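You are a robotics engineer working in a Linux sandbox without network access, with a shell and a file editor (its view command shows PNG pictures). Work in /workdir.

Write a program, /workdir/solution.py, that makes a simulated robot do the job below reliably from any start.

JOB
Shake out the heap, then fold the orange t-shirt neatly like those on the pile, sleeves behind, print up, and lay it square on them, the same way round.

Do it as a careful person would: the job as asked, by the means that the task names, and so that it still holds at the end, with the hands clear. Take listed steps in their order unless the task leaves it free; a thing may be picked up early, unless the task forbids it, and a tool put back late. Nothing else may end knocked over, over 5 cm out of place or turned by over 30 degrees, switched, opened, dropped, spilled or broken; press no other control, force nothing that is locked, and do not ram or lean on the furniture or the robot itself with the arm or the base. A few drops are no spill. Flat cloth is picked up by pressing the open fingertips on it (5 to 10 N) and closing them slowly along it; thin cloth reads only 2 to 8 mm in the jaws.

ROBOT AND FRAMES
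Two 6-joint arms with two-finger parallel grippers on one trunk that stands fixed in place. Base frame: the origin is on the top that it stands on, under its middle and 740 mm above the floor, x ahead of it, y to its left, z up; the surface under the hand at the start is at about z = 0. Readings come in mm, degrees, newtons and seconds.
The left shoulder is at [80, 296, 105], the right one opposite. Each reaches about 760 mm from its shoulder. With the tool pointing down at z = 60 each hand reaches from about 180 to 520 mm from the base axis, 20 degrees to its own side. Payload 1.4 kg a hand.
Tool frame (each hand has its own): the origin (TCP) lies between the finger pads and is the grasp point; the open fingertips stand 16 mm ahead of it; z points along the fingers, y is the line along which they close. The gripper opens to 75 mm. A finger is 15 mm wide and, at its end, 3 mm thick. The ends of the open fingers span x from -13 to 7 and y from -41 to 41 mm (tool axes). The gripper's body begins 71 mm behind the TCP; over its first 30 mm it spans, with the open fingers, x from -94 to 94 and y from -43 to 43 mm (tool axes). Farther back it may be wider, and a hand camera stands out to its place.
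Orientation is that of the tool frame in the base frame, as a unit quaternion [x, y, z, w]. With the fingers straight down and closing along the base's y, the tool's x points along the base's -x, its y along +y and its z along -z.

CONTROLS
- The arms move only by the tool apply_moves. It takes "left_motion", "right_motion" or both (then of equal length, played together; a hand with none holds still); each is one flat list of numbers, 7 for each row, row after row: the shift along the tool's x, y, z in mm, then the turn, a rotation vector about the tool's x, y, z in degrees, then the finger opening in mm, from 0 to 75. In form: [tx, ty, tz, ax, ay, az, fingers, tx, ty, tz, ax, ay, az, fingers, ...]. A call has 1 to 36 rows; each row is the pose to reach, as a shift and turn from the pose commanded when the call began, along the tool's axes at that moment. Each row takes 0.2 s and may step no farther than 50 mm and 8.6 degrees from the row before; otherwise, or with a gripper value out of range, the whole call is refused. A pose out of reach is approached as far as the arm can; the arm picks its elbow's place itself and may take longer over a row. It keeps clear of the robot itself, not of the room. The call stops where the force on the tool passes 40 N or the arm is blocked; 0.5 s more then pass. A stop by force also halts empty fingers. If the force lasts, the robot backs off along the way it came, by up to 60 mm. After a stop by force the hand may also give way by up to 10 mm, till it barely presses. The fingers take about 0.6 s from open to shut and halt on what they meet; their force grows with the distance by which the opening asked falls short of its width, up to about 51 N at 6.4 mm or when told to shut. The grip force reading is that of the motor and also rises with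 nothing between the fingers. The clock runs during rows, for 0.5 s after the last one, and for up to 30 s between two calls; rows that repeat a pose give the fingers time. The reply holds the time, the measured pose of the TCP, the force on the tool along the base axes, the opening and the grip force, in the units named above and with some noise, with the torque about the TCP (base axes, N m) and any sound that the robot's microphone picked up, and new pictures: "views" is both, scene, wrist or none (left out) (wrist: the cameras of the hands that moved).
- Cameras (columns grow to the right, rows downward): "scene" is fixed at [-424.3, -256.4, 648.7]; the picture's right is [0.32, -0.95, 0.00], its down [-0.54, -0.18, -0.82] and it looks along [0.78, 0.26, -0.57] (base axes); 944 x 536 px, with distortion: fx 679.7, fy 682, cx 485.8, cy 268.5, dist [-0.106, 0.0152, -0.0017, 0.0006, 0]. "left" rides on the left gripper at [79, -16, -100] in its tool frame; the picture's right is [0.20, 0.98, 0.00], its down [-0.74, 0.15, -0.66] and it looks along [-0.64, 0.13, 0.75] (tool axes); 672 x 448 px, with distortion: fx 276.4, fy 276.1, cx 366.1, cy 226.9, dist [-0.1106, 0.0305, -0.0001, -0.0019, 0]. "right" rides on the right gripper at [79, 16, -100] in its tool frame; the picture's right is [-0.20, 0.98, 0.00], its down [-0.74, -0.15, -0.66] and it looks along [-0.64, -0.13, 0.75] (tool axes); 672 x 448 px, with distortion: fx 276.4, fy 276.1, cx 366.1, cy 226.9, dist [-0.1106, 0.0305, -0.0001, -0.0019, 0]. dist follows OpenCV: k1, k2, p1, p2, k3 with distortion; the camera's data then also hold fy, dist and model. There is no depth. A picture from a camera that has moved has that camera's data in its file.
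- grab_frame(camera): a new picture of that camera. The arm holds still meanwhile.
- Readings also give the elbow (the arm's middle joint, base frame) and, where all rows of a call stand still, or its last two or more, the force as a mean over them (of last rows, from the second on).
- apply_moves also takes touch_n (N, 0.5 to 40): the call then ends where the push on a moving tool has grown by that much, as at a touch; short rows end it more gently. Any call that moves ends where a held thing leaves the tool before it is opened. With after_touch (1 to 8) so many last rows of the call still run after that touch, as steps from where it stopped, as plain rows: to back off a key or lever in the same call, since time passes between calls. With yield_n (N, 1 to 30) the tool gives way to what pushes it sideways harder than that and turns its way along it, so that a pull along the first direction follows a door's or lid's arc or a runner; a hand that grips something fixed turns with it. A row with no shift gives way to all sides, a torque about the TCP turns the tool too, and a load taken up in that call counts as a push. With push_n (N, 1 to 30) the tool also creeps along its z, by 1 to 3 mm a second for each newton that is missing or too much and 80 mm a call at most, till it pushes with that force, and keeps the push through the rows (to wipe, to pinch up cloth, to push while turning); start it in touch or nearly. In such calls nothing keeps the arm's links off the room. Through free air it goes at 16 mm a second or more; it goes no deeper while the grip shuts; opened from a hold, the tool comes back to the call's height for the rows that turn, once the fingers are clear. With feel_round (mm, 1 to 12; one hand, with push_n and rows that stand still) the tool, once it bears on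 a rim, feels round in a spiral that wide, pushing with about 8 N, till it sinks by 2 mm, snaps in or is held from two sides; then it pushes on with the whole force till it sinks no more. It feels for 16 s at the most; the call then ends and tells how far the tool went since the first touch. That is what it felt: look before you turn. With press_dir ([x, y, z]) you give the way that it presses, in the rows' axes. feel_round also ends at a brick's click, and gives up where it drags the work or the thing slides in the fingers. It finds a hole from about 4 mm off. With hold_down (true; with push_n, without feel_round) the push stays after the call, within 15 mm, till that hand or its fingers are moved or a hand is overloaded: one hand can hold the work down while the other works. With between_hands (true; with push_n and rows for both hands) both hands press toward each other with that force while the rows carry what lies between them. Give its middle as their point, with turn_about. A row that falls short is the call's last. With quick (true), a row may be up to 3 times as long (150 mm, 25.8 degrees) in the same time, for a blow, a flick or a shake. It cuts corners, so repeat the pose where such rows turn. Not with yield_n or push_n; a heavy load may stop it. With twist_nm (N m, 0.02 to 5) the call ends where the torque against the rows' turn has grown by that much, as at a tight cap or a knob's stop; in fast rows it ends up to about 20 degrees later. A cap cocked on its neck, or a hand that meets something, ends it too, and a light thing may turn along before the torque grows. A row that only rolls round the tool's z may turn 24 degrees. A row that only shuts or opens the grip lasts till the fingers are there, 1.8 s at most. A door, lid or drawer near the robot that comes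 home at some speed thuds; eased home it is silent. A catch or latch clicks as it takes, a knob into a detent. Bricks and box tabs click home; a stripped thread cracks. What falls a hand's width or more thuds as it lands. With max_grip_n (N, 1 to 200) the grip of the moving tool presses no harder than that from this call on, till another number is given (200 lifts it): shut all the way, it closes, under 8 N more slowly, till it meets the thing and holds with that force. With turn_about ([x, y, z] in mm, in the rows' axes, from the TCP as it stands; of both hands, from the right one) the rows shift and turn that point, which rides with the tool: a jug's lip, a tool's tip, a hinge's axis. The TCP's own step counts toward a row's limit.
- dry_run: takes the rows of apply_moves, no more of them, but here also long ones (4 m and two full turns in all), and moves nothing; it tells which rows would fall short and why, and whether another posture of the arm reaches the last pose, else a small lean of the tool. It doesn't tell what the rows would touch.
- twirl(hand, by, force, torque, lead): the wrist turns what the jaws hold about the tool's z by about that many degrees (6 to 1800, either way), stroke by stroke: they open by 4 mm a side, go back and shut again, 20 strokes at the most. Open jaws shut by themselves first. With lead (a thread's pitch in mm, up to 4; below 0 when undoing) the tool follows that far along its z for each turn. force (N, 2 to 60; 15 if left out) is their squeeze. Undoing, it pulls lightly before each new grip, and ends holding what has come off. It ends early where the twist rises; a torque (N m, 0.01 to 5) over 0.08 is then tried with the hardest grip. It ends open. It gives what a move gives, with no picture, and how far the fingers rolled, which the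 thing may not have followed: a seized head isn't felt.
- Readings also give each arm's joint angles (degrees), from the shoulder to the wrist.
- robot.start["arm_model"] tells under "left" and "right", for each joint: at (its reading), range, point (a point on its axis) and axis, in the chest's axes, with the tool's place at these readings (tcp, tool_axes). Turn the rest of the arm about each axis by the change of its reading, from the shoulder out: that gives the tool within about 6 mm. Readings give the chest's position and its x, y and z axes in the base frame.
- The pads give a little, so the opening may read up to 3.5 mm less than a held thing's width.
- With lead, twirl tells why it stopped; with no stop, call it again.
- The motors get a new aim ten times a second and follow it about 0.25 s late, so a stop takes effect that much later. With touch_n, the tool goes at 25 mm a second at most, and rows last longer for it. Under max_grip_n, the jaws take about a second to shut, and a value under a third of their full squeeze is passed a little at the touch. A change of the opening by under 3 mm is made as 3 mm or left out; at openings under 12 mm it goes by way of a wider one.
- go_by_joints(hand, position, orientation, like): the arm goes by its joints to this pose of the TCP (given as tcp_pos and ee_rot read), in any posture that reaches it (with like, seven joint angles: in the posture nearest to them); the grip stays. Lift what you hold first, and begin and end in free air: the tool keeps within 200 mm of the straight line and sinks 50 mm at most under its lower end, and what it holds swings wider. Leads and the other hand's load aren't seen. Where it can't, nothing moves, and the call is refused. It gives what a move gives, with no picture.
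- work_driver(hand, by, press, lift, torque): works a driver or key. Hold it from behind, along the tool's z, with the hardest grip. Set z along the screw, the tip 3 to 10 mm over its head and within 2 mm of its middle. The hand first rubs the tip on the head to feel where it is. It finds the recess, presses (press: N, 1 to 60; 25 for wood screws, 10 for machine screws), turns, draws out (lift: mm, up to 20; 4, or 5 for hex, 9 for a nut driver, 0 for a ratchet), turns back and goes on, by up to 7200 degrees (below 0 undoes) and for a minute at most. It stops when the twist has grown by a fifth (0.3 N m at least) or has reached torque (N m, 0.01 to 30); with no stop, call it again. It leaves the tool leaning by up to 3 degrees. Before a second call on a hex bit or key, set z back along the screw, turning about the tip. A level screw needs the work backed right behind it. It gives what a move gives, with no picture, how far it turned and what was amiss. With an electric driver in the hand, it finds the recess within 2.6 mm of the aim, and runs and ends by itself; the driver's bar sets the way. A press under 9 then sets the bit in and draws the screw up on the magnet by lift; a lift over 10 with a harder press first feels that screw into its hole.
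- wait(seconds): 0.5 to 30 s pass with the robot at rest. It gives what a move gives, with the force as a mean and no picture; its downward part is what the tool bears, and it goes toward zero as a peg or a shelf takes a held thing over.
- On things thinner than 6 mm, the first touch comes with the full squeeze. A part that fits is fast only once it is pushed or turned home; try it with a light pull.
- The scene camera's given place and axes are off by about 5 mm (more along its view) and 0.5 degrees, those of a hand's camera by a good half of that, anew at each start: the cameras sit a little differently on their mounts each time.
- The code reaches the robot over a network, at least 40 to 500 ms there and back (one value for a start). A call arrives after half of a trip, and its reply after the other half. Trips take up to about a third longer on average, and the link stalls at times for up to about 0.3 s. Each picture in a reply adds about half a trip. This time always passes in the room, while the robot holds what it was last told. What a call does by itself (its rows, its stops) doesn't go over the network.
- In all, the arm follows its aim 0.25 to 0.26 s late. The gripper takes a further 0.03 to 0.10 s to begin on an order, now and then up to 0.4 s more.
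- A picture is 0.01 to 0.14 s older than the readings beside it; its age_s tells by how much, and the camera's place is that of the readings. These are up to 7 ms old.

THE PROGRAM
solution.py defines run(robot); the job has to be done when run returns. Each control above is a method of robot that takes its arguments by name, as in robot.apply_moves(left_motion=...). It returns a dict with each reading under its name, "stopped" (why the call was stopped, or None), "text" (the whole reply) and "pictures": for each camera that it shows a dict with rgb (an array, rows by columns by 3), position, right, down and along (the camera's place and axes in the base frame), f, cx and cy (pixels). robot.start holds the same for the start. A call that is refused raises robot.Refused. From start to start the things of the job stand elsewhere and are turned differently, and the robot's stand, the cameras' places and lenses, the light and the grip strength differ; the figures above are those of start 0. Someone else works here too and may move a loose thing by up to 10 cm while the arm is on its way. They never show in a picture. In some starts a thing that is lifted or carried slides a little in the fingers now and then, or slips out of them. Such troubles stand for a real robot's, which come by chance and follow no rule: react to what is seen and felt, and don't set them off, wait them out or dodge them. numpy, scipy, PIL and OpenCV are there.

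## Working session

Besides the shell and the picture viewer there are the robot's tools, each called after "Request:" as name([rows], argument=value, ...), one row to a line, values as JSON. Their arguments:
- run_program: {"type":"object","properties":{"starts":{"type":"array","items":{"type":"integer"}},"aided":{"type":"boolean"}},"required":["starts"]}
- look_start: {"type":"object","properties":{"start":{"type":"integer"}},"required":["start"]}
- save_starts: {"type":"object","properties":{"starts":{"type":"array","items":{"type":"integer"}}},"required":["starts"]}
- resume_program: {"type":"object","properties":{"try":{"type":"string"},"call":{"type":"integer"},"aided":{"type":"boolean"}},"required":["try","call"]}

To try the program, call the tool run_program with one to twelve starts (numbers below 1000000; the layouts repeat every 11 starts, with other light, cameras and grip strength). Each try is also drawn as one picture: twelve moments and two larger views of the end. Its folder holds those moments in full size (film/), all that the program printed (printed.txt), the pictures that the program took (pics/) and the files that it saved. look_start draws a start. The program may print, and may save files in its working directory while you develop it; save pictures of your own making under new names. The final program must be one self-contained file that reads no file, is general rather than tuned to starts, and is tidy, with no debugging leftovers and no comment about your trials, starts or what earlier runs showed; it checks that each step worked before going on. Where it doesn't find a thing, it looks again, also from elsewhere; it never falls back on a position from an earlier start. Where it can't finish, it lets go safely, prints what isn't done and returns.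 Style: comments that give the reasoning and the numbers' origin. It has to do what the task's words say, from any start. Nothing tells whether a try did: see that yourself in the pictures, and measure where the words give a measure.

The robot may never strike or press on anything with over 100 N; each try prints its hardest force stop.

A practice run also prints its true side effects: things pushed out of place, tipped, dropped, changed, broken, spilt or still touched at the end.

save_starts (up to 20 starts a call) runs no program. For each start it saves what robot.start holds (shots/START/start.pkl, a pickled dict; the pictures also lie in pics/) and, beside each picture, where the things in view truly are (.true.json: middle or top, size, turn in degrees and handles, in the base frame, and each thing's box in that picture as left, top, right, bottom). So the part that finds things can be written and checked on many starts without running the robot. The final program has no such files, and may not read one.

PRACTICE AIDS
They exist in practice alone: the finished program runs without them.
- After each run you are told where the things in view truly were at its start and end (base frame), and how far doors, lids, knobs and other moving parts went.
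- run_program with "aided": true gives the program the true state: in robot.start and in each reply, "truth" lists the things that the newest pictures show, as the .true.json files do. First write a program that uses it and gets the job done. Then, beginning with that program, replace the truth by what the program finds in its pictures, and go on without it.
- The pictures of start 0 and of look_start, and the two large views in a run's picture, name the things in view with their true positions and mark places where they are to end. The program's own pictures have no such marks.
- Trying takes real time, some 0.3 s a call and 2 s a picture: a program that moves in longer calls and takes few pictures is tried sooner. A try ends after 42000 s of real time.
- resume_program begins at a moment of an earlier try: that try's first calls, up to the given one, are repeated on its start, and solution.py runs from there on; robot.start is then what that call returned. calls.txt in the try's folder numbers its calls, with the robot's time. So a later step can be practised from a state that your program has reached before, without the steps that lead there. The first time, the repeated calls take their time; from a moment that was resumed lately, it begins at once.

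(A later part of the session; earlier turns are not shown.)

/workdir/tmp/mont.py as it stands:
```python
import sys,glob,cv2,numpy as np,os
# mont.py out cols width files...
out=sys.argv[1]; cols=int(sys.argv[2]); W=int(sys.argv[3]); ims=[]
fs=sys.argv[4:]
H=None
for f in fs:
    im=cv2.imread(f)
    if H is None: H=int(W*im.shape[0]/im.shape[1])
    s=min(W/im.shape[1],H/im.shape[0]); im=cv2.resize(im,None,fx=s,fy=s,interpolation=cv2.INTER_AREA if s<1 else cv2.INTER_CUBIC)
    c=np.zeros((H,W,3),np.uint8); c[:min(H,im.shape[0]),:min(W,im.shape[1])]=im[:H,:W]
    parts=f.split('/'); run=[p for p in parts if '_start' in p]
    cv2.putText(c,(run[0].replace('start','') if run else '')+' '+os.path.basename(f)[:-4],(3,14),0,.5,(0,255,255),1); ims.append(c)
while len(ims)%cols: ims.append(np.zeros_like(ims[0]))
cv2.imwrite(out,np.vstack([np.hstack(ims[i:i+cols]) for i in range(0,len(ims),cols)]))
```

```bash
cd /workdir/runs; for s in 22 23 24 25 26 27 28 29 30 31 32 4; do echo == $s; grep -E "^(strip|packet|REDO|TROUBLE|MISS|STACK|SLID|cost)|  view|flat:" 029_start$s/log.txt | cut -c1-170 | awk '/  view/{printf "%s:%s ",$2,$3; next} /flat:/{printf "[y%s p%s %s L%s] ",$3,$5,$7,$9; next} /^cost/{printf "c%d ",$2; next} {print ""; print "   " $0}' ; echo; done
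```

```text
== 22
1:pile 2:take 3:take 4:spread 5:spread 6:hem [y2.4 p0 False L303] 7:side128 c74 [y2.1 p3128 True L387] 8:side91 c0 
   strip half 66 length 379 misfit 2.7 head -93 out 7 print 0 [205. 216. 208. 209. 210. 207.] [ 387.3 -241.4]
9:strip 
   REDO <run_path>.Trouble: the shirt does not lie smooth on its front
10:take 11:take 12:spread 13:hem 
== 23
1:pile 2:take 3:pile 4:pile 5:pile 
   SLID [284.7 393.7   5. ] goal [295. 400.  -2.]
6:take 7:take 8:spread 9:spread [y4.5 p0 False L278] 10:hem [y1.9 p0 False L303] 11:side128 c66 
   MISSED
[y1.4 p0 False L321] 12:side128 c43 13:spread 14:spread [y1.7 p3612 True L370] 15:side91 c0 
   strip half 81 length 392 misfit 1.9 head 91 out 2 print 0 [213. 240. 266. 205. 194. 179.] [392.4 232.5]
16:strip 
   REDO <run_path>.Trouble: the hem's near corner is tucked under

== 24
1:pile 2:take 3:take 4:spread 5:hem 6:spread 7:hem [y3.4 p0 False L314] 8:side128 c53 [y1.7 p3636 True L366] 9:side91 c0 
   strip half 69 length 375 misfit 2.5 head -90 out 5 print 0 [190. 209. 215. 203. 196. 181.] [ 401.4 -225.4]
10:strip 
   REDO <run_path>.Trouble: the hem's near corner is tucked under
11:take 
== 25
1:pile 2:take 3:spread 4:spread 5:spread 6:spread 7:spread [y2.1 p3048 False L344] 8:hem [y3.4 p0 False L284] 9:side128 c107 
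   MISSED
10:take 11:take 12:spread 13:hem 
== 26
1:pile 2:take 3:take 4:spread 5:hem [y2.6 p3720 True L319] 6:side93 c36 
   strip half 82 length 374 misfit 1.7 head -89 out 2 print 0 [187. 238. 264. 205. 202. 191.] [ 395.1 -222.6]
7:strip c2 8:fold1 
   strip half 84 length 373 misfit 1.7 head -89 out 3 print 0 [168. 170. 166. 173. 183. 180.] [ 394.9 -221. ]
9:strip 10:half 
   MISSED

   strip half 84 length 366 misfit 2.3 head -88 out 3 print 0 [178. 182. 179. 187. 194. 189.] [ 401.5 -212. ]
11:strip 12:half 
   MISSED

   strip half 85 length 365 misfit 2.2 head -87 out 3 print 0 [179. 186. 182. 189. 196. 193.] [ 405.9 -208.6]
13:strip 14:half 
   MISSED

   REDO <run_path>.Trouble: the fingers keep missing the cloth
15:take 16:spread 17:hem [y3.6 p3012 True L289] 18:side93 c18 
   strip half 123 length 357 misfit 2.8 head -93 out 4 print 0 [230. 254. 274. 259. 276. 285.] [ 396.8 -236.2]
19:strip 
   REDO <run_path>.Trouble: the shirt does not lie smooth on its front
[y3.1 p0 False L345] 
== 27
1:pile 2:take 3:take 4:spread [y2.9 p2880 False L263] 5:hem [y1.5 p4076 True L321] 6:side90 c24 
   strip half 64 length 379 misfit 3.9 head -91 out 1 print 0 [179. 236. 247. 204. 209. 200.] [ 388.7 -231.1]
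7:strip 
   REDO <run_path>.Trouble: the shirt does not lie smooth on its front
[y7.0 p0 False L324] 8:take 9:spread 10:spread 11:hem [y2.2 p3692 True L303] 12:side90 c51 
   strip half 67 length 381 misfit 2.8 head -89 out 1 print 0 [191. 242. 233. 196. 196. 193.] [ 401.7 -226.6]
13:strip c0 14:fold1 
   strip half 72 length 374 misfit 3.5 head -88 out 3 print 0 [156. 163. 158. 160. 165. 167.] [ 405.6 -223.1]
15:strip 16:half 
   MISSED

   strip half 68 length 371 misfit 3.7 head -87 out 3 print 0 [155. 167. 161. 163. 167. 168.] [ 415.8 -220. ]
17:strip 18:half 
   MISSED

   strip half 59 length 369 misfit 3.7 head -86 out 3 print 0 [154. 167. 159. 165. 169. 170.] [ 419.  -215.6]
19:strip 
   REDO <run_path>.Trouble: the shirt does not lie smooth on its front

== 28
1:pile 2:take 3:take 4:spread 5:hem 6:spread 7:spread 8:spread 9:take 10:spread 11:spread 12:spread 
== 29
1:pile 2:take 3:take 4:spread 5:spread 6:hem [y4.5 p0 False L311] 7:hem [y4.2 p0 False L345] 8:spread 9:spread [y1.7 p0 False L381] 10:side128 c3344 
   TROUBLE <run_path>.Trouble: the hands can't get at the cloth there
[y1.5 p0 False L380] 11:side128 c3278 
   TROUBLE <run_path>.Trouble: the hands can't get at the cloth there
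[y1.4 p0 False L380] 12:side128 c3488 
   TROUBLE <run_path>.Trouble: the hands can't get at the cloth there
[y1.4 p0 False L381] 13:side128 c3403 
   TROUBLE <run_path>.Trouble: the hands can't get at the cloth there
[y1.5 p0 False L380] 14:side128 c2237 
   TROUBLE <run_path>.Trouble: the hands can't get at the cloth there
[y1.4 p0 False L382] 15:side128 c3368 
   TROUBLE <run_path>.Trouble: the hands can't get at the cloth there
[y1.5 p0 False L380] 16:side128 c3279 
   TROUBLE <run_path>.Trouble: the hands can't get at the cloth there
[y1.5 p0 False L381] 17:side128 c3259 
   TROUBLE <run_path>.Trouble: the hands can't get at the cloth there
[y1.5 p0 False L380] 18:side128 c3359 
   TROUBLE <run_path>.Trouble: the hands can't get at the cloth there
[y1.5 p0 False L381] 19:side128 c3315 
   TROUBLE <run_path>.Trouble: the hands can't get at the cloth there
[y1.4 p0 False L381] 20:side128 c3290 
   TROUBLE <run_path>.Trouble: the hands can't get at the cloth there
[y1.4 p0 False L381] 21:side128 c3320 
   TROUBLE <run_path>.Trouble: the hands can't get at the cloth there
[y1.4 p0 False L381] 22:side128 c3290 
   TROUBLE <run_path>.Trouble: the hands can't get at the cloth there
[y1.4 p0 False L381] 23:side128 c3288 
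   TROUBLE <run_path>.Trouble: the hands can't get at the cloth there
[y1.6 p0 False L381] 24:side128 c3409 
   TROUBLE <run_path>.Trouble: the hands can't get at the cloth there
[y1.4 p0 False L381] 25:side128 c3288 
   TROUBLE <run_path>.Trouble: the hands can't get at the cloth there
[y1.4 p0 False L380] 26:side128 c3217 
   TROUBLE <run_path>.Trouble: the hands can't get at the cloth there
[y1.5 p0 False L380] 27:side128 c2304 
   TROUBLE <run_path>.Trouble: the hands can't get at the cloth there
[y1.5 p0 False L381] 28:side128 c2315 
   TROUBLE <run_path>.Trouble: the hands can't get at the cloth there
[y1.5 p0 False L381] 29:side128 c3310 
   TROUBLE <run_path>.Trouble: the hands can't get at the cloth there
[y1.4 p0 False L380] 30:side128 c3315 
   TROUBLE <run_path>.Trouble: the hands can't get at the cloth there
[y1.4 p0 False L380] 31:side128 c3237 
   TROUBLE <run_path>.Trouble: the hands can't get at the cloth there
[y1.4 p0 False L380] 32:side128 c3327 
   TROUBLE <run_path>.Trouble: the hands can't get at the cloth there
[y1.5 p0 False L381] 33:side128 c3277 
   TROUBLE <run_path>.Trouble: the hands can't get at the cloth there
[y1.6 p0 False L380] 34:side128 c3434 
   TROUBLE <run_path>.Trouble: the hands can't get at the cloth there
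[y1.5 p0 False L379] 35:side128 c3257 
   TROUBLE <run_path>.Trouble: the hands can't get at the cloth there
[y1.5 p0 False L380] 36:side128 c3456 
   TROUBLE <run_path>.Trouble: the hands can't get at the cloth there
[y1.5 p0 False L380] 37:side128 c2357 
   TROUBLE <run_path>.Trouble: the hands can't get at the cloth there
[y1.5 p0 False L381] 38:side128 c3343 
   TROUBLE <run_path>.Trouble: the hands can't get at the cloth there
[y1.6 p0 False L380] 39:side128 c3513 
   TROUBLE <run_path>.Trouble: the hands can't get at the cloth there
[y1.5 p0 False L381] 40:side128 c3268 
   TROUBLE <run_path>.Trouble: the hands can't get at the cloth there
[y1.6 p0 False L380] 41:side128 c3510 
   TROUBLE <run_path>.Trouble: the hands can't get at the cloth there
[y1.5 p0 False L380] 42:side128 c3495 
   TROUBLE <run_path>.Trouble: the hands can't get at the cloth there
[y1.5 p0 False L381] 43:side128 c3336 
   TROUBLE <run_path>.Trouble: the hands can't get at the cloth there
[y1.5 p0 False L381] 44:side128 c3327 
   TROUBLE <run_path>.Trouble: the hands can't get at the cloth there
[y1.6 p0 False L381] 45:side128 c3343 
   TROUBLE <run_path>.Trouble: the hands can't get at the cloth there
[y1.4 p0 False L381] 46:side128 c2316 
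   TROUBLE <run_path>.Trouble: the hands can't get at the cloth there
[y1.4 p0 False L381] 47:side128 c2316 
   TROUBLE <run_path>.Trouble: the hands can't get at the cloth there
[y1.5 p0 False L381] 48:side128 c3347 
   TROUBLE <run_path>.Trouble: the hands can't get at the cloth there
[y1.4 p0 False L380] 49:side128 c3330 
   TROUBLE <run_path>.Trouble: the hands can't get at the cloth there
[y1.4 p0 False L380] 50:side128 c3380 
   TROUBLE <run_path>.Trouble: the hands can't get at the cloth there
[y1.4 p0 False L380] 51:side128 c2311 
   TROUBLE <run_path>.Trouble: the hands can't get at the cloth there
[y1.3 p0 False L380] 52:side128 c3311 
   TROUBLE <run_path>.Trouble: the hands can't get at the cloth there
[y1.5 p0 False L380] 53:side128 c3270 
   TROUBLE <run_path>.Trouble: the hands can't get at the cloth there
[y1.5 p0 False L380] 54:side128 c3268 
   TROUBLE <run_path>.Trouble: the hands can't get at the cloth there
[y1.4 p0 False L380] 
== 30
1:pile 2:take 3:spread 4:spread 5:hem 6:spread 7:spread 8:hem 9:hem 10:spread [y2.6 p0 False L325] 11:side128 c88 [y2.4 p120 False L387] 
== 31
1:pile 2:take 3:spread 4:spread 5:hem [y1.6 p0 False L312] 6:side128 c43 [y2.2 p2096 True L374] 7:side91 c16 
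   strip half 77 length 390 misfit 3.0 head -91 out 2 print 0 [194. 227. 249. 208. 213. 213.] [ 393.3 -232.9]
8:strip c2 9:fold1 
   strip half 82 length 387 misfit 3.1 head -90 out 2 print 0 [176. 168. 164. 166. 164. 156.] [ 395.6 -228. ]
10:strip 11:half 
   MISSED

   strip half 87 length 378 misfit 3.7 head -88 out 1 print 0 [172. 170. 167. 169. 165. 159.] [ 406.2 -218.4]
12:strip 13:half 
   MISSED

   strip half 81 length 373 misfit 4.0 head -87 out 3 print 0 [177. 169. 168. 171. 167. 157.] [ 411.7 -212. ]
14:strip 15:half 
   MISSED

   REDO <run_path>.Trouble: the fingers keep missing the cloth
16:take 17:spread 18:spread [y4.5 p144 False L351] 
== 32
1:pile 2:take 3:take 4:spread 5:spread 6:spread 7:spread 8:hem [y1.6 p4152 True L336] 9:side92 c29 
   strip half 75 length 385 misfit 2.6 head -91 out 9 print 0 [187. 241. 258. 210. 202. 202.] [ 396.2 -240.1]
10:strip c5 11:fold1 
   strip half 79 length 385 misfit 2.7 head -90 out 3 print 0 [163. 163. 164. 162. 160. 155.] [ 400.4 -236.5]
12:strip 13:half 
   MISSED

   strip half 73 length 384 misfit 3.6 head -89 out 4 print 0 [162. 163. 165. 164. 163. 160.] [ 408.4 -236. ]
14:strip 15:half 
   MISSED

   strip half 64 length 380 misfit 3.6 head -90 out 4 print 0 [161. 163. 163. 164. 164. 161.] [ 406.6 -235.4]
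16:strip 
   REDO <run_path>.Trouble: the shirt does not lie smooth on its front
17:take 18:spread 
== 4
1:pile 2:take 3:take 4:spread 5:spread [y3.8 p0 False L270] 6:hem [y2.3 p3428 True L307] 7:side96 c32 
   strip half 109 length 377 misfit 2.0 head -88 out 5 print 0 [203. 250. 280. 226. 219. 208.] [ 418.2 -212. ]
8:strip 
   REDO <run_path>.Trouble: the shirt does not lie smooth on its front
9:take 10:spread 11:spread 12:hem [y2.1 p0 False L321] 13:side128 c59 
   MISSED
[y2.2 p0 False L324] 
```

```bash
cd /workdir/runs; for s in 26 31 32; do echo == $s; awk '/view [0-9]+ half/{c=9} c>0{print; c--}' 029_start$s/log.txt | grep -v truth | cut -c1-190 | head -18; done; echo; grep -v truth 024_start5/log.txt | cut -c1-190 | head -30; cd ..; python3 tmp/mont.py tmp/m.jpg 3 640 runs/029_start26/v{10_half,12_half,15_take}.jpg runs/029_start31/v{11_half,13_half,16_take}.jpg runs/029_start32/v{13_half,15_half}.jpg runs/024_start5/v01_strip.jpg
```

```text
== 26
  view 10 half call 97 area 63164 unseen 0
#98 apply 36 rows t=247.0 wall=3275  | l [ 180. -190.   89.] F[0. 1. 1.] o37.9 g0 | r [ 364. -260.  167.] F[1. 1. 1.] o37.9 g0
#99 apply 3 rows t=248.3 wall=3278  | l [ 180. -190.   89.] F[-0.  1. -1.] o37.9 g0 | r [ 421. -196.   96.] F[1. 0. 0.] o37.9 g0
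#100 apply 5 rows t=250.1 wall=3283  | l [ 226. -193.   70.] F[-1.  0.  0.] o37.9 g0 | r [ 378. -197.   74.] F[-0.  0. -1.] o37.9 g0
#101 apply 4 rows t=251.6 wall=3300  | l [ 228. -193.   23.] F[-2.  4.  5.] o37.8 g0 | r [ 385. -197.   20.] F[-2. -1.  6.] o37.9 g0
level {'left': np.float64(16.46745659788293), 'right': np.float64(7.3194027247001365)}
#102 apply 10 rows t=254.5 wall=3372  | l [ 232. -184.   22.] F[-0. -2.  1.] o0.0 g40 | r [ 382. -182.   22.] F[ 2. -0.  3.] o2.5 g59
#103 apply 6 rows t=256.5 wall=3418  | l [ 231. -174.   78.] F[ 0. -5. -0.] o30.0 g0 | r [ 369. -182.   78.] F[2. 1. 0.] o30.3 g0
MISSED
  view 12 half call 108 area 65544 unseen 0
#109 apply 36 rows t=278.4 wall=3471  | l [ 177. -184.   89.] F[-0. -1.  0.] o37.6 g0 | r [ 354. -268.  177.] F[-1.  0.  2.] o37.4 g0
#110 apply 4 rows t=279.9 wall=3475  | l [ 177. -185.   89.] F[ 0. -0.  0.] o37.6 g0 | r [ 420. -189.   96.] F[1. 0. 1.] o37.4 g0
#111 apply 5 rows t=281.8 wall=3479  | l [ 224. -187.   68.] F[-1.  4. -2.] o37.6 g0 | r [ 379. -192.   74.] F[ 1. -1. -1.] o37.4 g0
#112 apply 4 rows t=283.4 wall=3496  | l [ 224. -187.   21.] F[-3.  2.  7.] o37.5 g0 | r [ 386. -188.   22.] F[-1.  0.  4.] o37.4 g0
level {'left': np.float64(14.648421218369172), 'right': np.float64(8.259496303991687)}
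#113 apply 8 rows t=285.9 wall=3558  | l [ 228. -180.   21.] F[ 0. -1.  2.] o0.0 g40 | r [ 384. -172.   23.] F[-1. -0.  1.] o4.2 g17
#114 apply 5 rows t=287.7 wall=3598  | l [ 226. -168.   77.] F[-0.  1. -2.] o30.4 g0 | r [ 373. -174.   80.] F[-0.  0. -1.] o30.1 g0
MISSED
== 31
  view 11 half call 110 area 61720 unseen 0
#111 apply 19 rows t=281.8 wall=3518  | l [ 187. -186.   83.] F[ 0.  0. -1.] o36.9 g0 | r [ 413. -206.  107.] F[1. 0. 1.] o36.9 g0
#112 apply 4 rows t=283.4 wall=3523  | l [ 230. -185.   60.] F[ 0.  3. -1.] o36.9 g0 | r [ 376. -206.   82.] F[-1.  0. -0.] o36.9 g0
#113 apply 5 rows t=285.3 wall=3547  | l [ 231. -186.   22.] F[-2.  4.  7.] o36.7 g0 | r [ 383. -204.   28.] F[-1.  0.  2.] o36.9 g0
level {'left': np.float64(18.43932650967767), 'right': np.float64(6.061395057423185)}
#114 apply 8 rows t=287.9 wall=3609  | l [ 238. -177.   18.] F[ 0. -2.  0.] o0.0 g43 | r [ 381. -187.   29.] F[-0. -1.  3.] o3.9 g19
#115 apply 5 rows t=289.7 wall=3652  | l [ 241. -170.   75.] F[-0. -4.  1.] o29.9 g0 | r [ 368. -190.   86.] F[ 1.  1. -0.] o29.9 g0
MISSED
#116 apply 35 rows t=297.6 wall=3674  | l [261. 128. 316.] F[ 0. -0. -1.] o73.1 g0 | r [ 260. -127.  314.] F[ 0.  0. -2.] o74.9 g0
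  view 13 half call 119 area 60448 unseen 0
#120 apply 36 rows t=311.3 wall=3710  | l [ 196. -184.   83.] F[0. 1. 0.] o38.0 g0 | r [ 356. -269.  179.] F[-0. -0.  0.] o38.0 g0
#121 apply 4 rows t=312.9 wall=3714  | l [ 196. -185.   83.] F[-0.  1. -1.] o38.0 g0 | r [ 420. -189.  107.] F[ 0. -1.  2.] o38.0 g0
#122 apply 7 rows t=315.2 wall=3719  | l [ 242. -184.   63.] F[ 0. -1.  0.] o38.0 g0 | r [ 389. -199.   82.] F[-1.  0.  0.] o38.0 g0
#123 apply 5 rows t=317.1 wall=3735  | l [ 244. -186.   20.] F[-2.  2.  5.] o37.7 g0 | r [ 397. -196.   32.] F[-2. -1.  5.] o38.0 g0
level {'left': np.float64(18.539629894332386), 'right': np.float64(10.139779642576574)}
#124 apply 8 rows t=319.7 wall=3789  | l [ 244. -179.   16.] F[-0. -2.  1.] o0.0 g44 | r [ 389. -183.   31.] F[1. 0. 1.] o2.3 g56
#125 apply 5 rows t=321.5 wall=3830  | l [ 247. -167.   74.] F[ 1. -3.  0.] o29.9 g0 | r [ 376. -183.   90.] F[ 0.  0. -2.] o30.4 g0
MISSED
== 32
  view 13 half call 134 area 60240 unseen 0
#135 apply 17 rows t=331.1 wall=4230  | l [ 189. -206.   96.] F[-0. -1.  1.] o38.0 g0 | r [ 424. -214.   86.] F[ 2.  1. -1.] o37.2 g0
#136 apply 4 rows t=332.6 wall=4234  | l [ 234. -207.   70.] F[-1.  4. -2.] o38.0 g0 | r [ 382. -217.   66.] F[-1. -1. -1.] o37.2 g0
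#137 apply 4 rows t=334.2 wall=4252  | l [ 235. -210.   25.] F[-1. -0.  4.] o38.0 g0 | r [ 389. -214.   14.] F[-2. -1.  3.] o37.1 g0
level {'left': np.float64(13.41756065435164), 'right': np.float64(8.991592379538616)}
#138 apply 8 rows t=336.7 wall=4310  | l [ 236. -206.   22.] F[-1.  1.  1.] o0.0 g46 | r [ 388. -200.   15.] F[-1. -2.  3.] o4.2 g21
#139 apply 5 rows t=338.4 wall=4351  | l [ 238. -190.   80.] F[ 1.  1. -1.] o30.0 g0 | r [ 376. -200.   74.] F[-1. -0. -1.] o30.2 g0
MISSED
#140 apply 20 rows t=343.4 wall=4373  | l [260. 128. 314.] F[ 1. -1.  2.] o75.0 g0 | r [ 261. -127.  314.] F[ 0. -0. -0.] o75.0 g0
  view 15 half call 143 area 60168 unseen 0
#144 apply 36 rows t=357.0 wall=4409  | l [ 191. -205.   92.] F[ 1.  1. -0.] o38.0 g0 | r [ 326. -289.  195.] F[-1. -1.  1.] o37.3 g0
#145 apply 5 rows t=358.6 wall=4413  | l [ 191. -205.   92.] F[ 0. -0.  0.] o38.0 g0 | r [ 433. -208.   80.] F[ 1. -0.  1.] o37.3 g0
#146 apply 5 rows t=360.3 wall=4417  | l [ 237. -207.   70.] F[-1.  3. -1.] o38.0 g0 | r [ 392. -214.   62.] F[ 0. -0. -1.] o37.3 g0
#147 apply 4 rows t=361.8 wall=4433  | l [ 238. -206.   23.] F[-4.  4.  7.] o37.8 g0 | r [ 393. -215.   11.] F[-8. -2. 10.] o37.2 g0
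level {'left': np.float64(13.836794563824549), 'right': np.float64(8.734504585796225)}
#148 apply 8 rows t=364.3 wall=4493  | l [ 248. -200.   23.] F[ 0. -2.  3.] o0.0 g46 | r [ 396. -198.   13.] F[ 0. -0.  2.] o3.2 g14
#149 apply 5 rows t=366.0 wall=4528  | l [ 247. -189.   79.] F[-0. -1. -0.] o29.5 g0 | r [ 385. -197.   70.] F[2. 0. 0.] o30.3 g0
MISSED

#1 go_by 0 rows t=155.7 wall=3 
#2 go_by 0 rows t=156.7 wall=4 
#3 apply 1 rows t=157.7 wall=6  | l [260. 128. 316.] F[ 1. -0.  1.] o73.0 g0 | r [ 261. -128.  316.] F[1. 0. 2.] o75.0 g0
#4 wait 0 rows t=158.9 wall=7 
strip half 90 length 381 misfit 3.3 head -90 [173. 173. 171. 172. 170. 166.] [ 388.3 -198.6]
  plan [132, 145, 117, 107, 111, 138, 238]
  half (15, 15) 238
  plan [107, 82, 104, 80, 91, 94, 181]
  half (15, 35) 181
  view 1 strip call 6 area 63344 unseen 0
#7 apply 18 rows t=167.1 wall=22  | l [ 175. -163.   95.] F[-0.  1.  1.] o38.0 g0 | r [ 412. -176.   98.] F[ 0.  0. -0.] o38.2 g0
#8 apply 4 rows t=168.8 wall=26  | l [ 219. -165.   72.] F[-0.  3. -1.] o38.0 g0 | r [ 373. -177.   74.] F[-1. -0.  0.] o38.2 g0
#9 apply 8 rows t=171.3 wall=43  | l [ 220. -164.   22.] F[-0. -2.  4.] o38.0 g0 | r [ 376. -176.   21.] F[-1. -2.  4.] o38.2 g0
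level {'left': np.float64(10.253113305744872), 'right': np.float64(8.153036864727513)}
#10 apply 8 rows t=173.9 wall=77  | l [ 227. -152.   21.] F[ 0. -4.  4.] o2.2 g15 | r [ 376. -160.   23.] F[ 1. -1.  3.] o4.0 g17
#11 apply 13 rows t=177.4 wall=120  | l [226.  30.  94.] F[ 0. -2.  1.] o2.2 g14 | r [365.  13. 100.] F[ 0. -0. -0.] o4.0 g17
#15 apply 9 rows t=181.3 wall=174  | l [226. 195.  37.] F[ 0. -2. -1.] o2.0 g14 | r [366. 189.  42.] F[-3. -5. -1.] o4.0 g17
#19 apply 9 rows t=185.2 wall=244  | l [223. 229. 102.] F[-0.  0. -2.] o24.5 g0 | r [364. 220. 103.] F[-2. -3. -0.] o24.0 g0
#20 apply 20 rows t=190.1 wall=263  | l [260. 127. 314.] F[-1.  0. -2.] o75.0 g0 | r [ 261. -127.  317.] F[ 2. -0.  1.] o75.0 g0
#21 wait 0 rows t=191.4 wall=265 
packet [312.5 128.6] 94.0 [189.8 185.4] 0.9405695021515715
  view 2 packet call 23 area 33084 unseen 0
  view 3 tow call 24 area 33084 unseen 0
course 39.06586902934944
  plan [11, 9, 0, 0, 0, 0, 0, 15]
#25 apply 14 rows t=197.3 wall=282  | l [232. 305. 242.] F[-0. -1.  1.] o59.5 g0 | r [312.  33. 124.] F[-0.  0.  0.] o59.0 g0
#26 apply 1 rows t=198.3 wall=283  | r [313.  36. 101.] F[ 0. -0.  1.] o59.0 g0
#27 apply 4 rows t=199.9 wall=287  | r [314.  37.  39.] F[ 1. -1.  6.] o58.8 g0
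level {'right': np.float64(5.714069935007036)}
#28 apply 4 rows t=201.5 wall=294  | r [313.  54.  39.] F[-1. -2.  2.] o59.0 g0
```

View /workdir/tmp/m.jpg

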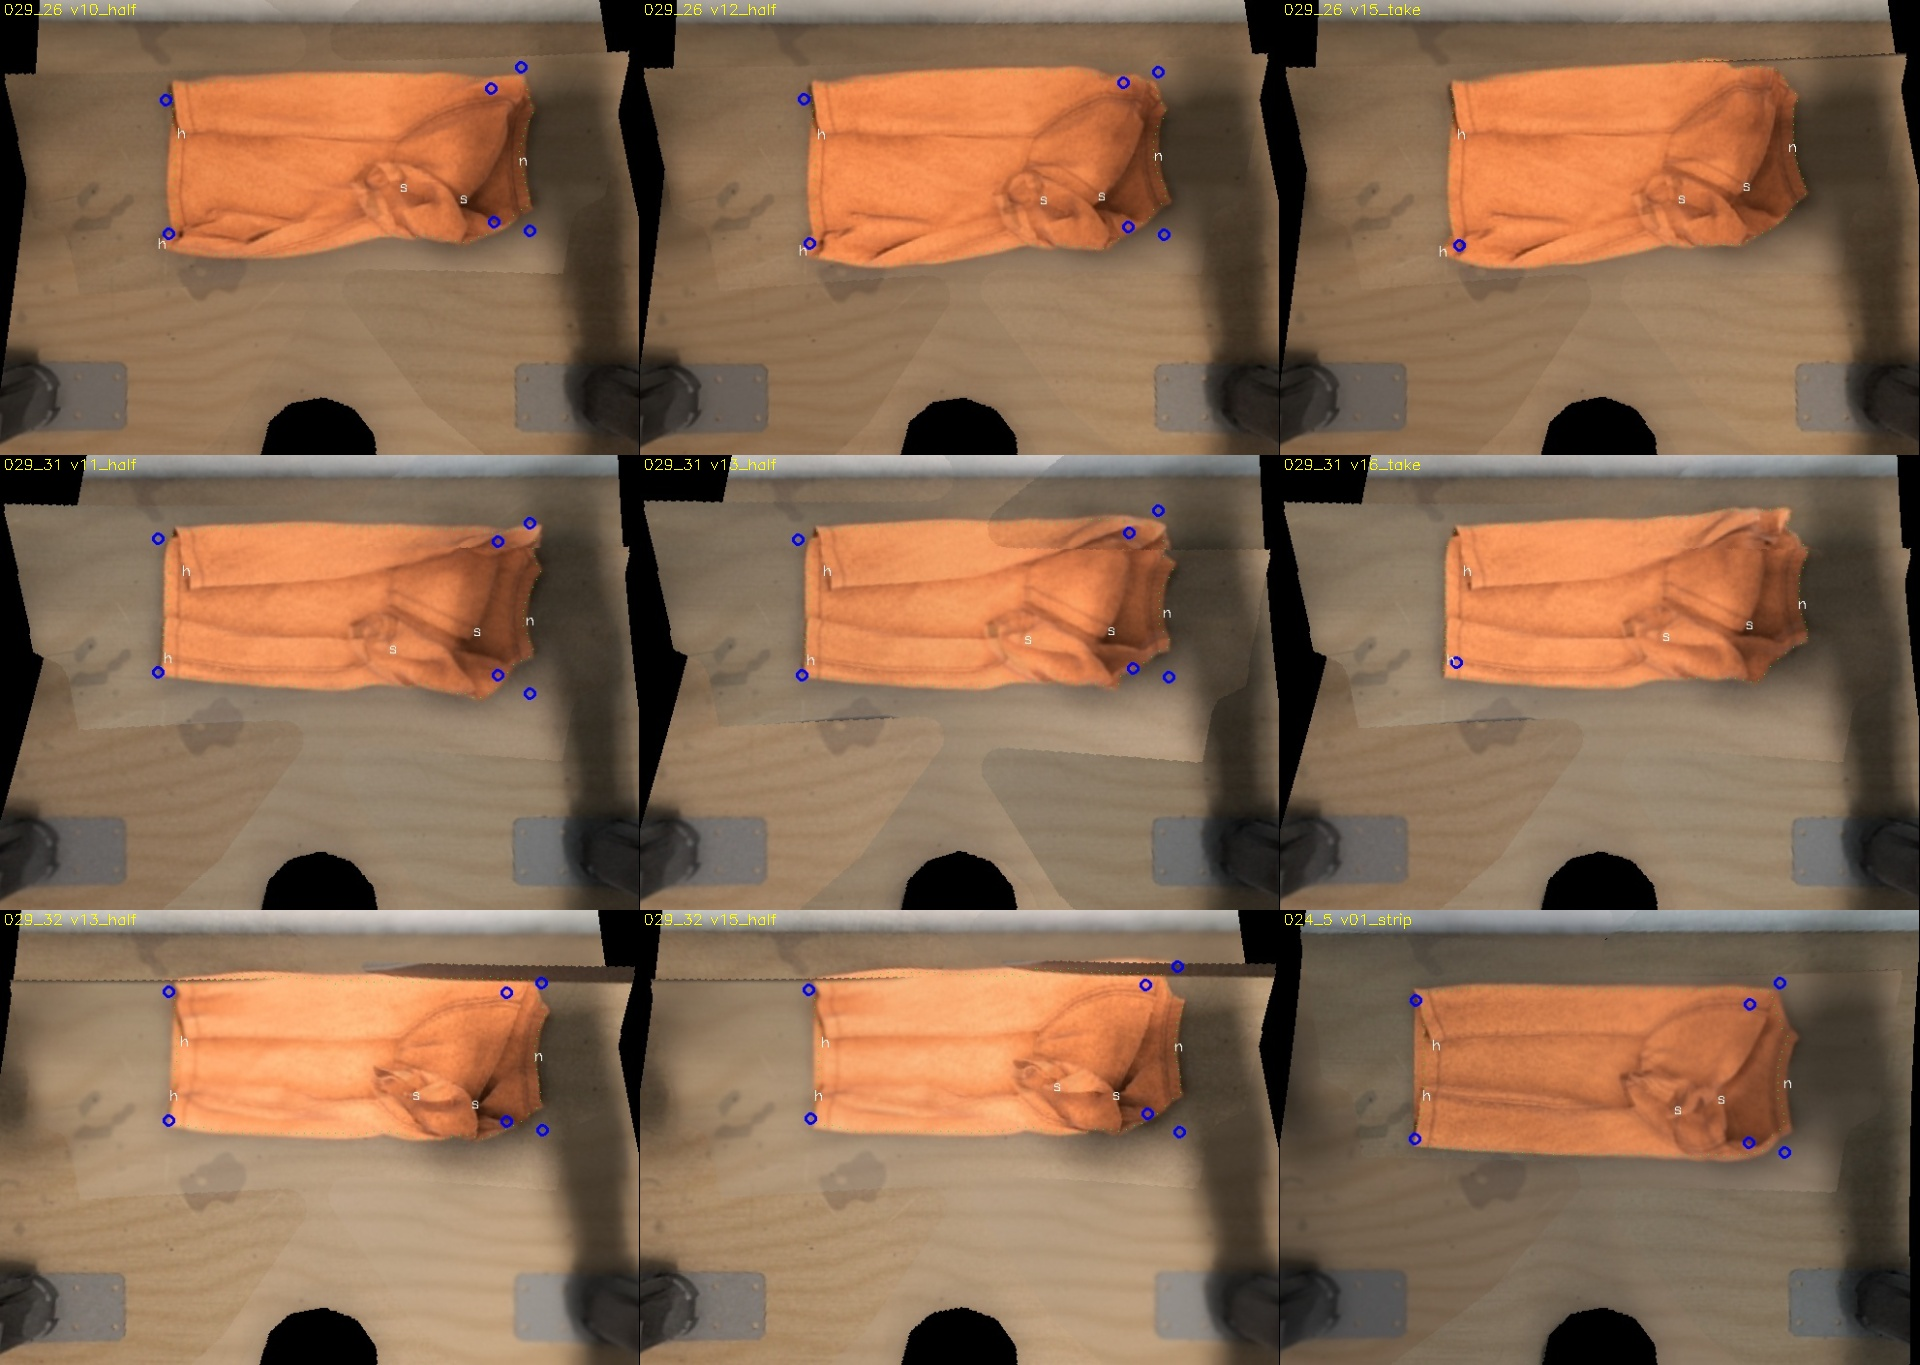

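```bash
cd /workdir; r=runs/029_start; python3 tmp/mont.py tmp/m.jpg 4 480 ${r}22/v{08_side91,09_strip}.jpg ${r}23/v{15_side91,16_strip}.jpg ${r}24/v{09_side91,10_strip}.jpg ${r}26/v{06_side93,07_strip}.jpg ${r}26/v{18_side93,19_strip}.jpg ${r}27/v{06_side90,07_strip}.jpg ${r}27/v{12_side90,13_strip}.jpg ${r}31/v{07_side91,08_strip}.jpg ${r}32/v{09_side92,10_strip}.jpg ${r}4/v{07_side96,08_strip}.jpg
```

```text
(no output)
```

View /workdir/tmp/m.jpg

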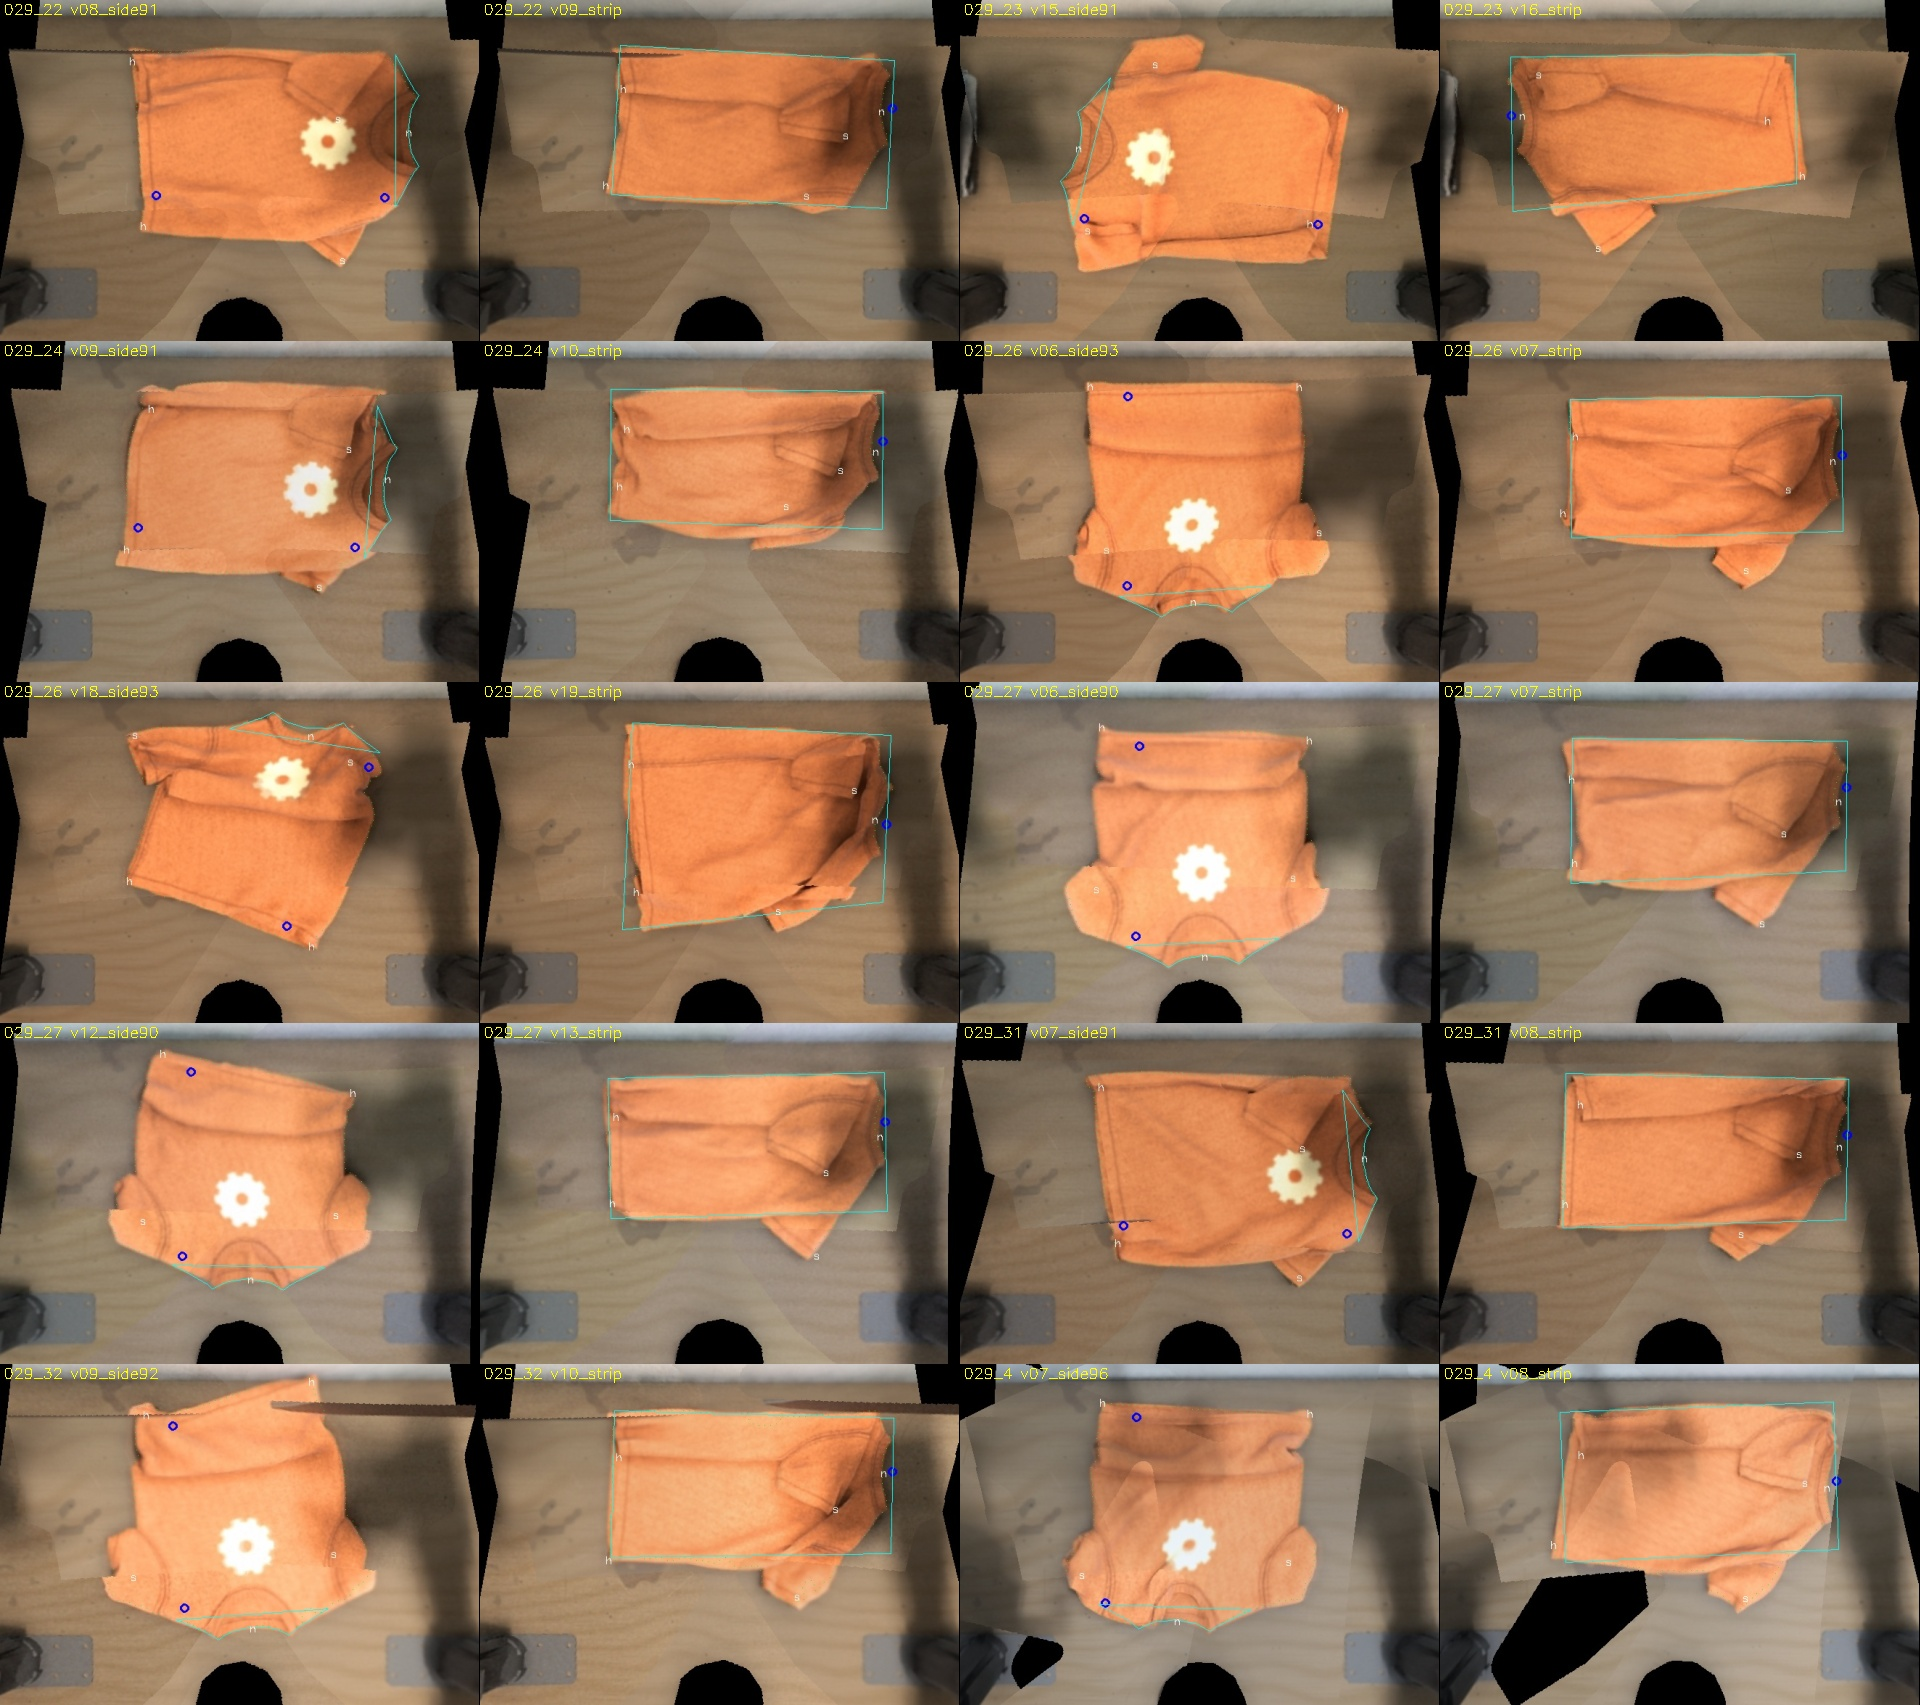

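```bash
cd /workdir; awk '/def lay_crosswise/,/def trailing/' runs/022_start5/solution.py | head -60; grep -n "lay_crosswise(" runs/022_start5/solution.py;  awk '/def at_shoulder/,/^class /' runs/022_start5/solution.py | head -24; grep -v truth runs/022_start5/log.txt | cut -c1-170 | head -24; awk '/view 6 side93/{c=16} c>0{print; c--}' runs/029_start26/log.txt | cut -c1-210
```

```text
    def lay_crosswise(self, flat, at_shoulder, at_hem):
        """Hangs the shirt by a line along it, so far from its middle, and lays it down turned over.

        It is laid away from the robot with its collar to the right, and what lay beyond the line ends on top."""
        closing, turning = heading(flat.up) + 90, wrap(-90 - heading(flat.up))
        grasps = {"left": (self.within_reach(flat.at_hem(-at_hem)), closing),
                  "right": (self.within_reach(flat.at_shoulder(-at_shoulder)), closing)}
        cost, grasps = self.best_grasps(grasps, turning)
        show(flat.sight, 'side%d' % at_shoulder, [g[0] for g in grasps.values()], [flat.top + YOKE @ [flat.up, left_of(flat.up)]], spy=self.robot); log('cost', cost)
        self.pinch(grasps, opening=34 if at_shoulder < 110 else 28, turning=turning)
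        line, depth = Line(self), BODY / 2 + at_shoulder
        line.hang(260, depth + 110, 362)
        log('span', line.span)
        self.shake(HANDS, 1, 60)
        # The lower sleeve hangs 80 mm below the body. It touches first, and has to trail from then on.
        far = self.room.far - 61
        line.lay([(95, depth + 86), (180, depth - 20), (far, 10)], 0)

    def trailing_corners(self, sight, spread):
1072:    def lay_crosswise(self, flat, at_shoulder, at_hem):
1130:                    self.lay_crosswise(flat, 128, 128)
1495:    w.lay_crosswise(Flat(w.survey()), 98, 90)
    def at_shoulder(self, across):
        """A place to pinch on the shoulder, so far to the left of the collar's middle."""
        start = self.top - 100 * self.up + across * left_of(self.up)
        return self.sight.border(start, self.up) - 20 * self.up

    def at_hem(self, across):
        """A place to pinch on the hem, so far to the same side.

        It is measured from the nearer side edge; but an edge along the wall was held, and may be folded."""
        left = -left_of(self.down)
        side = -np.sign(left[0]) if abs(left[0]) > 0.7 else np.sign(across)
        aside = np.clip(side * (self.width - BODY) / 2 + across, 12 - self.width / 2, self.width / 2 - 12)
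        return self.sight.border(self.hem - 45 * self.down + aside * left, self.down) - 18 * self.down


class Spreader(Hands):
#1 go_by 0 rows t=84.8 wall=3 
#2 go_by 0 rows t=85.8 wall=4 
#3 apply 1 rows t=86.8 wall=5  | l [260. 127. 315.] F[-0. -0. -1.] o73.5 g0 | r [ 260. -128.  316.] F[ 1. -0.  1.] o74.8 g0
#4 wait 0 rows t=88.3 wall=7 
  flat: yoke 1.7 print 2012 up True length 274
  view 1 side98 call 6 area 77620 unseen 0
cost 19.055858780484684
#7 apply 35 rows t=97.9 wall=22  | l [319. 133.  79.] F[1. 0. 0.] o34.0 g0 | r [116. 108.  75.] F[ 0. -1. -1.] o33.8 g0
#8 apply 4 rows t=99.5 wall=30  | l [320. 133.  18.] F[ 1. -0.  7.] o34.0 g0 | r [116. 111.  27.] F[-1. -0.  9.] o33.8 g0
#9 apply 8 rows t=102.1 wall=59  | l [320. 133.  18.] F[-0.  0.  5.] o3.0 g16 | r [116. 110.  28.] F[-1. -1.  4.] o3.5 g25
#10 apply 18 rows t=106.7 wall=111  | l [258.  98. 354.] F[ 0.  1. -1.] o3.0 g16 | r [250. -96. 359.] F[-0.  2.  1.] o3.5 g24
#11 apply 3 rows t=111.1 wall=156  | l [255. 183. 360.] F[-0. -2.  0.] o2.8 g15 | r [ 248. -180.  361.] F[-1.  3.  1.] o3.5 g24
#12 apply 1 rows t=112.1 wall=164  | l [254. 177. 358.] F[ 0. -0. -1.] o2.8 g16 | r [ 248. -176.  362.] F[-1.  3.  2.] o3.5 g24
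span 345.5485909055045
#13 apply 4 rows t=113.8 wall=178  | l [256. 179. 358.] F[-0. -1.  0.] o2.8 g15 | r [ 250. -176.  360.] F[-1. -0. -0.] o3.5 g25
#14 apply 30 rows t=120.9 wall=246  | l [381. 168.  25.] F[-1.  1.  1.] o2.5 g13 | r [ 376. -172.   28.] F[-1. -0. -0.] o3.2 g24
#15 apply 5 rows t=122.8 wall=264  | l [381. 171.  91.] F[-1.  1. -2.] o29.5 g0 | r [ 377. -176.   94.] F[ 0.  0. -0.] o30.2 g0
#16 apply 24 rows t=128.5 wall=272  | l [261. 127. 314.] F[-1. -2. -2.] o73.5 g0 | r [ 261. -127.  314.] F[2. 0. 0.] o75.0 g0
#17 wait 0 rows t=129.8 wall=274 
strip half 90 length 386 misfit 3.1 head -91 [244. 263. 276. 231. 237. 236.] [ 391.3 -203.2]
cost 2.5695820203329554 sleeve tip 279.6339721475455
  view 2 fold1 call 19 area 89436 unseen 0
#20 apply 23 rows t=137.2 wall=287  | l [173. 188.  78.] F[0. 0. 0.] o29.2 g0 | r [125. -66.  76.] F[ 0. -0. -1.] o29.0 g0
#21 apply 4 rows t=138.9 wall=299  | l [174. 187.  19.] F[-1.  0.  7.] o29.2 g0 | r [125. -66.  23.] F[-1.  2. 12.] o29.0 g0
  view 6 side93 call 71 area 90912 unseen 0
cost 36.84487559484302
#72 apply 36 rows t=175.7 wall=2448  | l [383. 101.  70.] F[-0. -1.  1.] o33.6 g0 | r [129. 103.  80.] F[0. 1. 1.] o34.0 g0
#73 apply 4 rows t=177.2 wall=2472  | l [388.  96.  17.] F[-1.  1.  5.] o33.6 g0 | r [130. 105.  25.] F[1. 1. 8.] o34.0 g0
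level {'right': np.float64(6.989582790701178), 'left': np.float64(9.809256539454836)}
#74 apply 8 rows t=179.6 wall=2547  | l [390.  96.  18.] F[0. 0. 1.] o3.3 g19 | r [129. 106.  26.] F[2. 0. 4.] o2.2 g24
#75 apply 16 rows t=183.6 wall=2651  | l [253. 123. 347.] F[-0.  1. -3.] o3.1 g18 | r [ 251. -127.  353.] F[ 0.  1. -2.] o2.2 g24
#76 apply 2 rows t=186.9 wall=2722 stopped in row 2 (right hand): the force on the tool changed by as much as was asked; the commanded pose now lies on the row's line, as far along as the tool got | l [250. 171
#77 apply 1 rows t=187.8 wall=2741  | l [250. 165. 347.] F[ 0.  0. -2.] o3.1 g18 | r [ 251. -172.  356.] F[ 1.  0. -2.] o2.2 g24
span 329.51227395472534
#78 apply 4 rows t=189.3 wall=2770  | l [251. 165. 348.] F[ 0. -1. -2.] o3.1 g18 | r [ 250. -176.  356.] F[-0.  0. -0.] o2.2 g23
#79 apply 30 rows t=191.9 wall=2817  | l [109. 148. 325.] F[ 1. -2.  2.] o3.0 g17 | r [ 118. -194.  339.] F[-1.  2.  0.] o2.2 g24 right hand out of reach, approached as far as the arm can
#80 go_by 0 rows t=192.8 wall=2832 
#81 go_by 0 rows t=193.8 wall=2848 
#82 apply 18 rows t=198.3 wall=2923  | l [376. 127.  24.] F[ 1. -1.  2.] o2.9 g17 | r [ 380. -179.   32.] F[-2. -2.  2.] o2.2 g24
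#83 apply 5 rows t=200.0 wall=2959  | l [374. 130.  86.] F[ 0.  0. -2.] o29.8 g0 | r [ 379. -182.   93.] F[-3. -3. -1.] o30.1 g0
```

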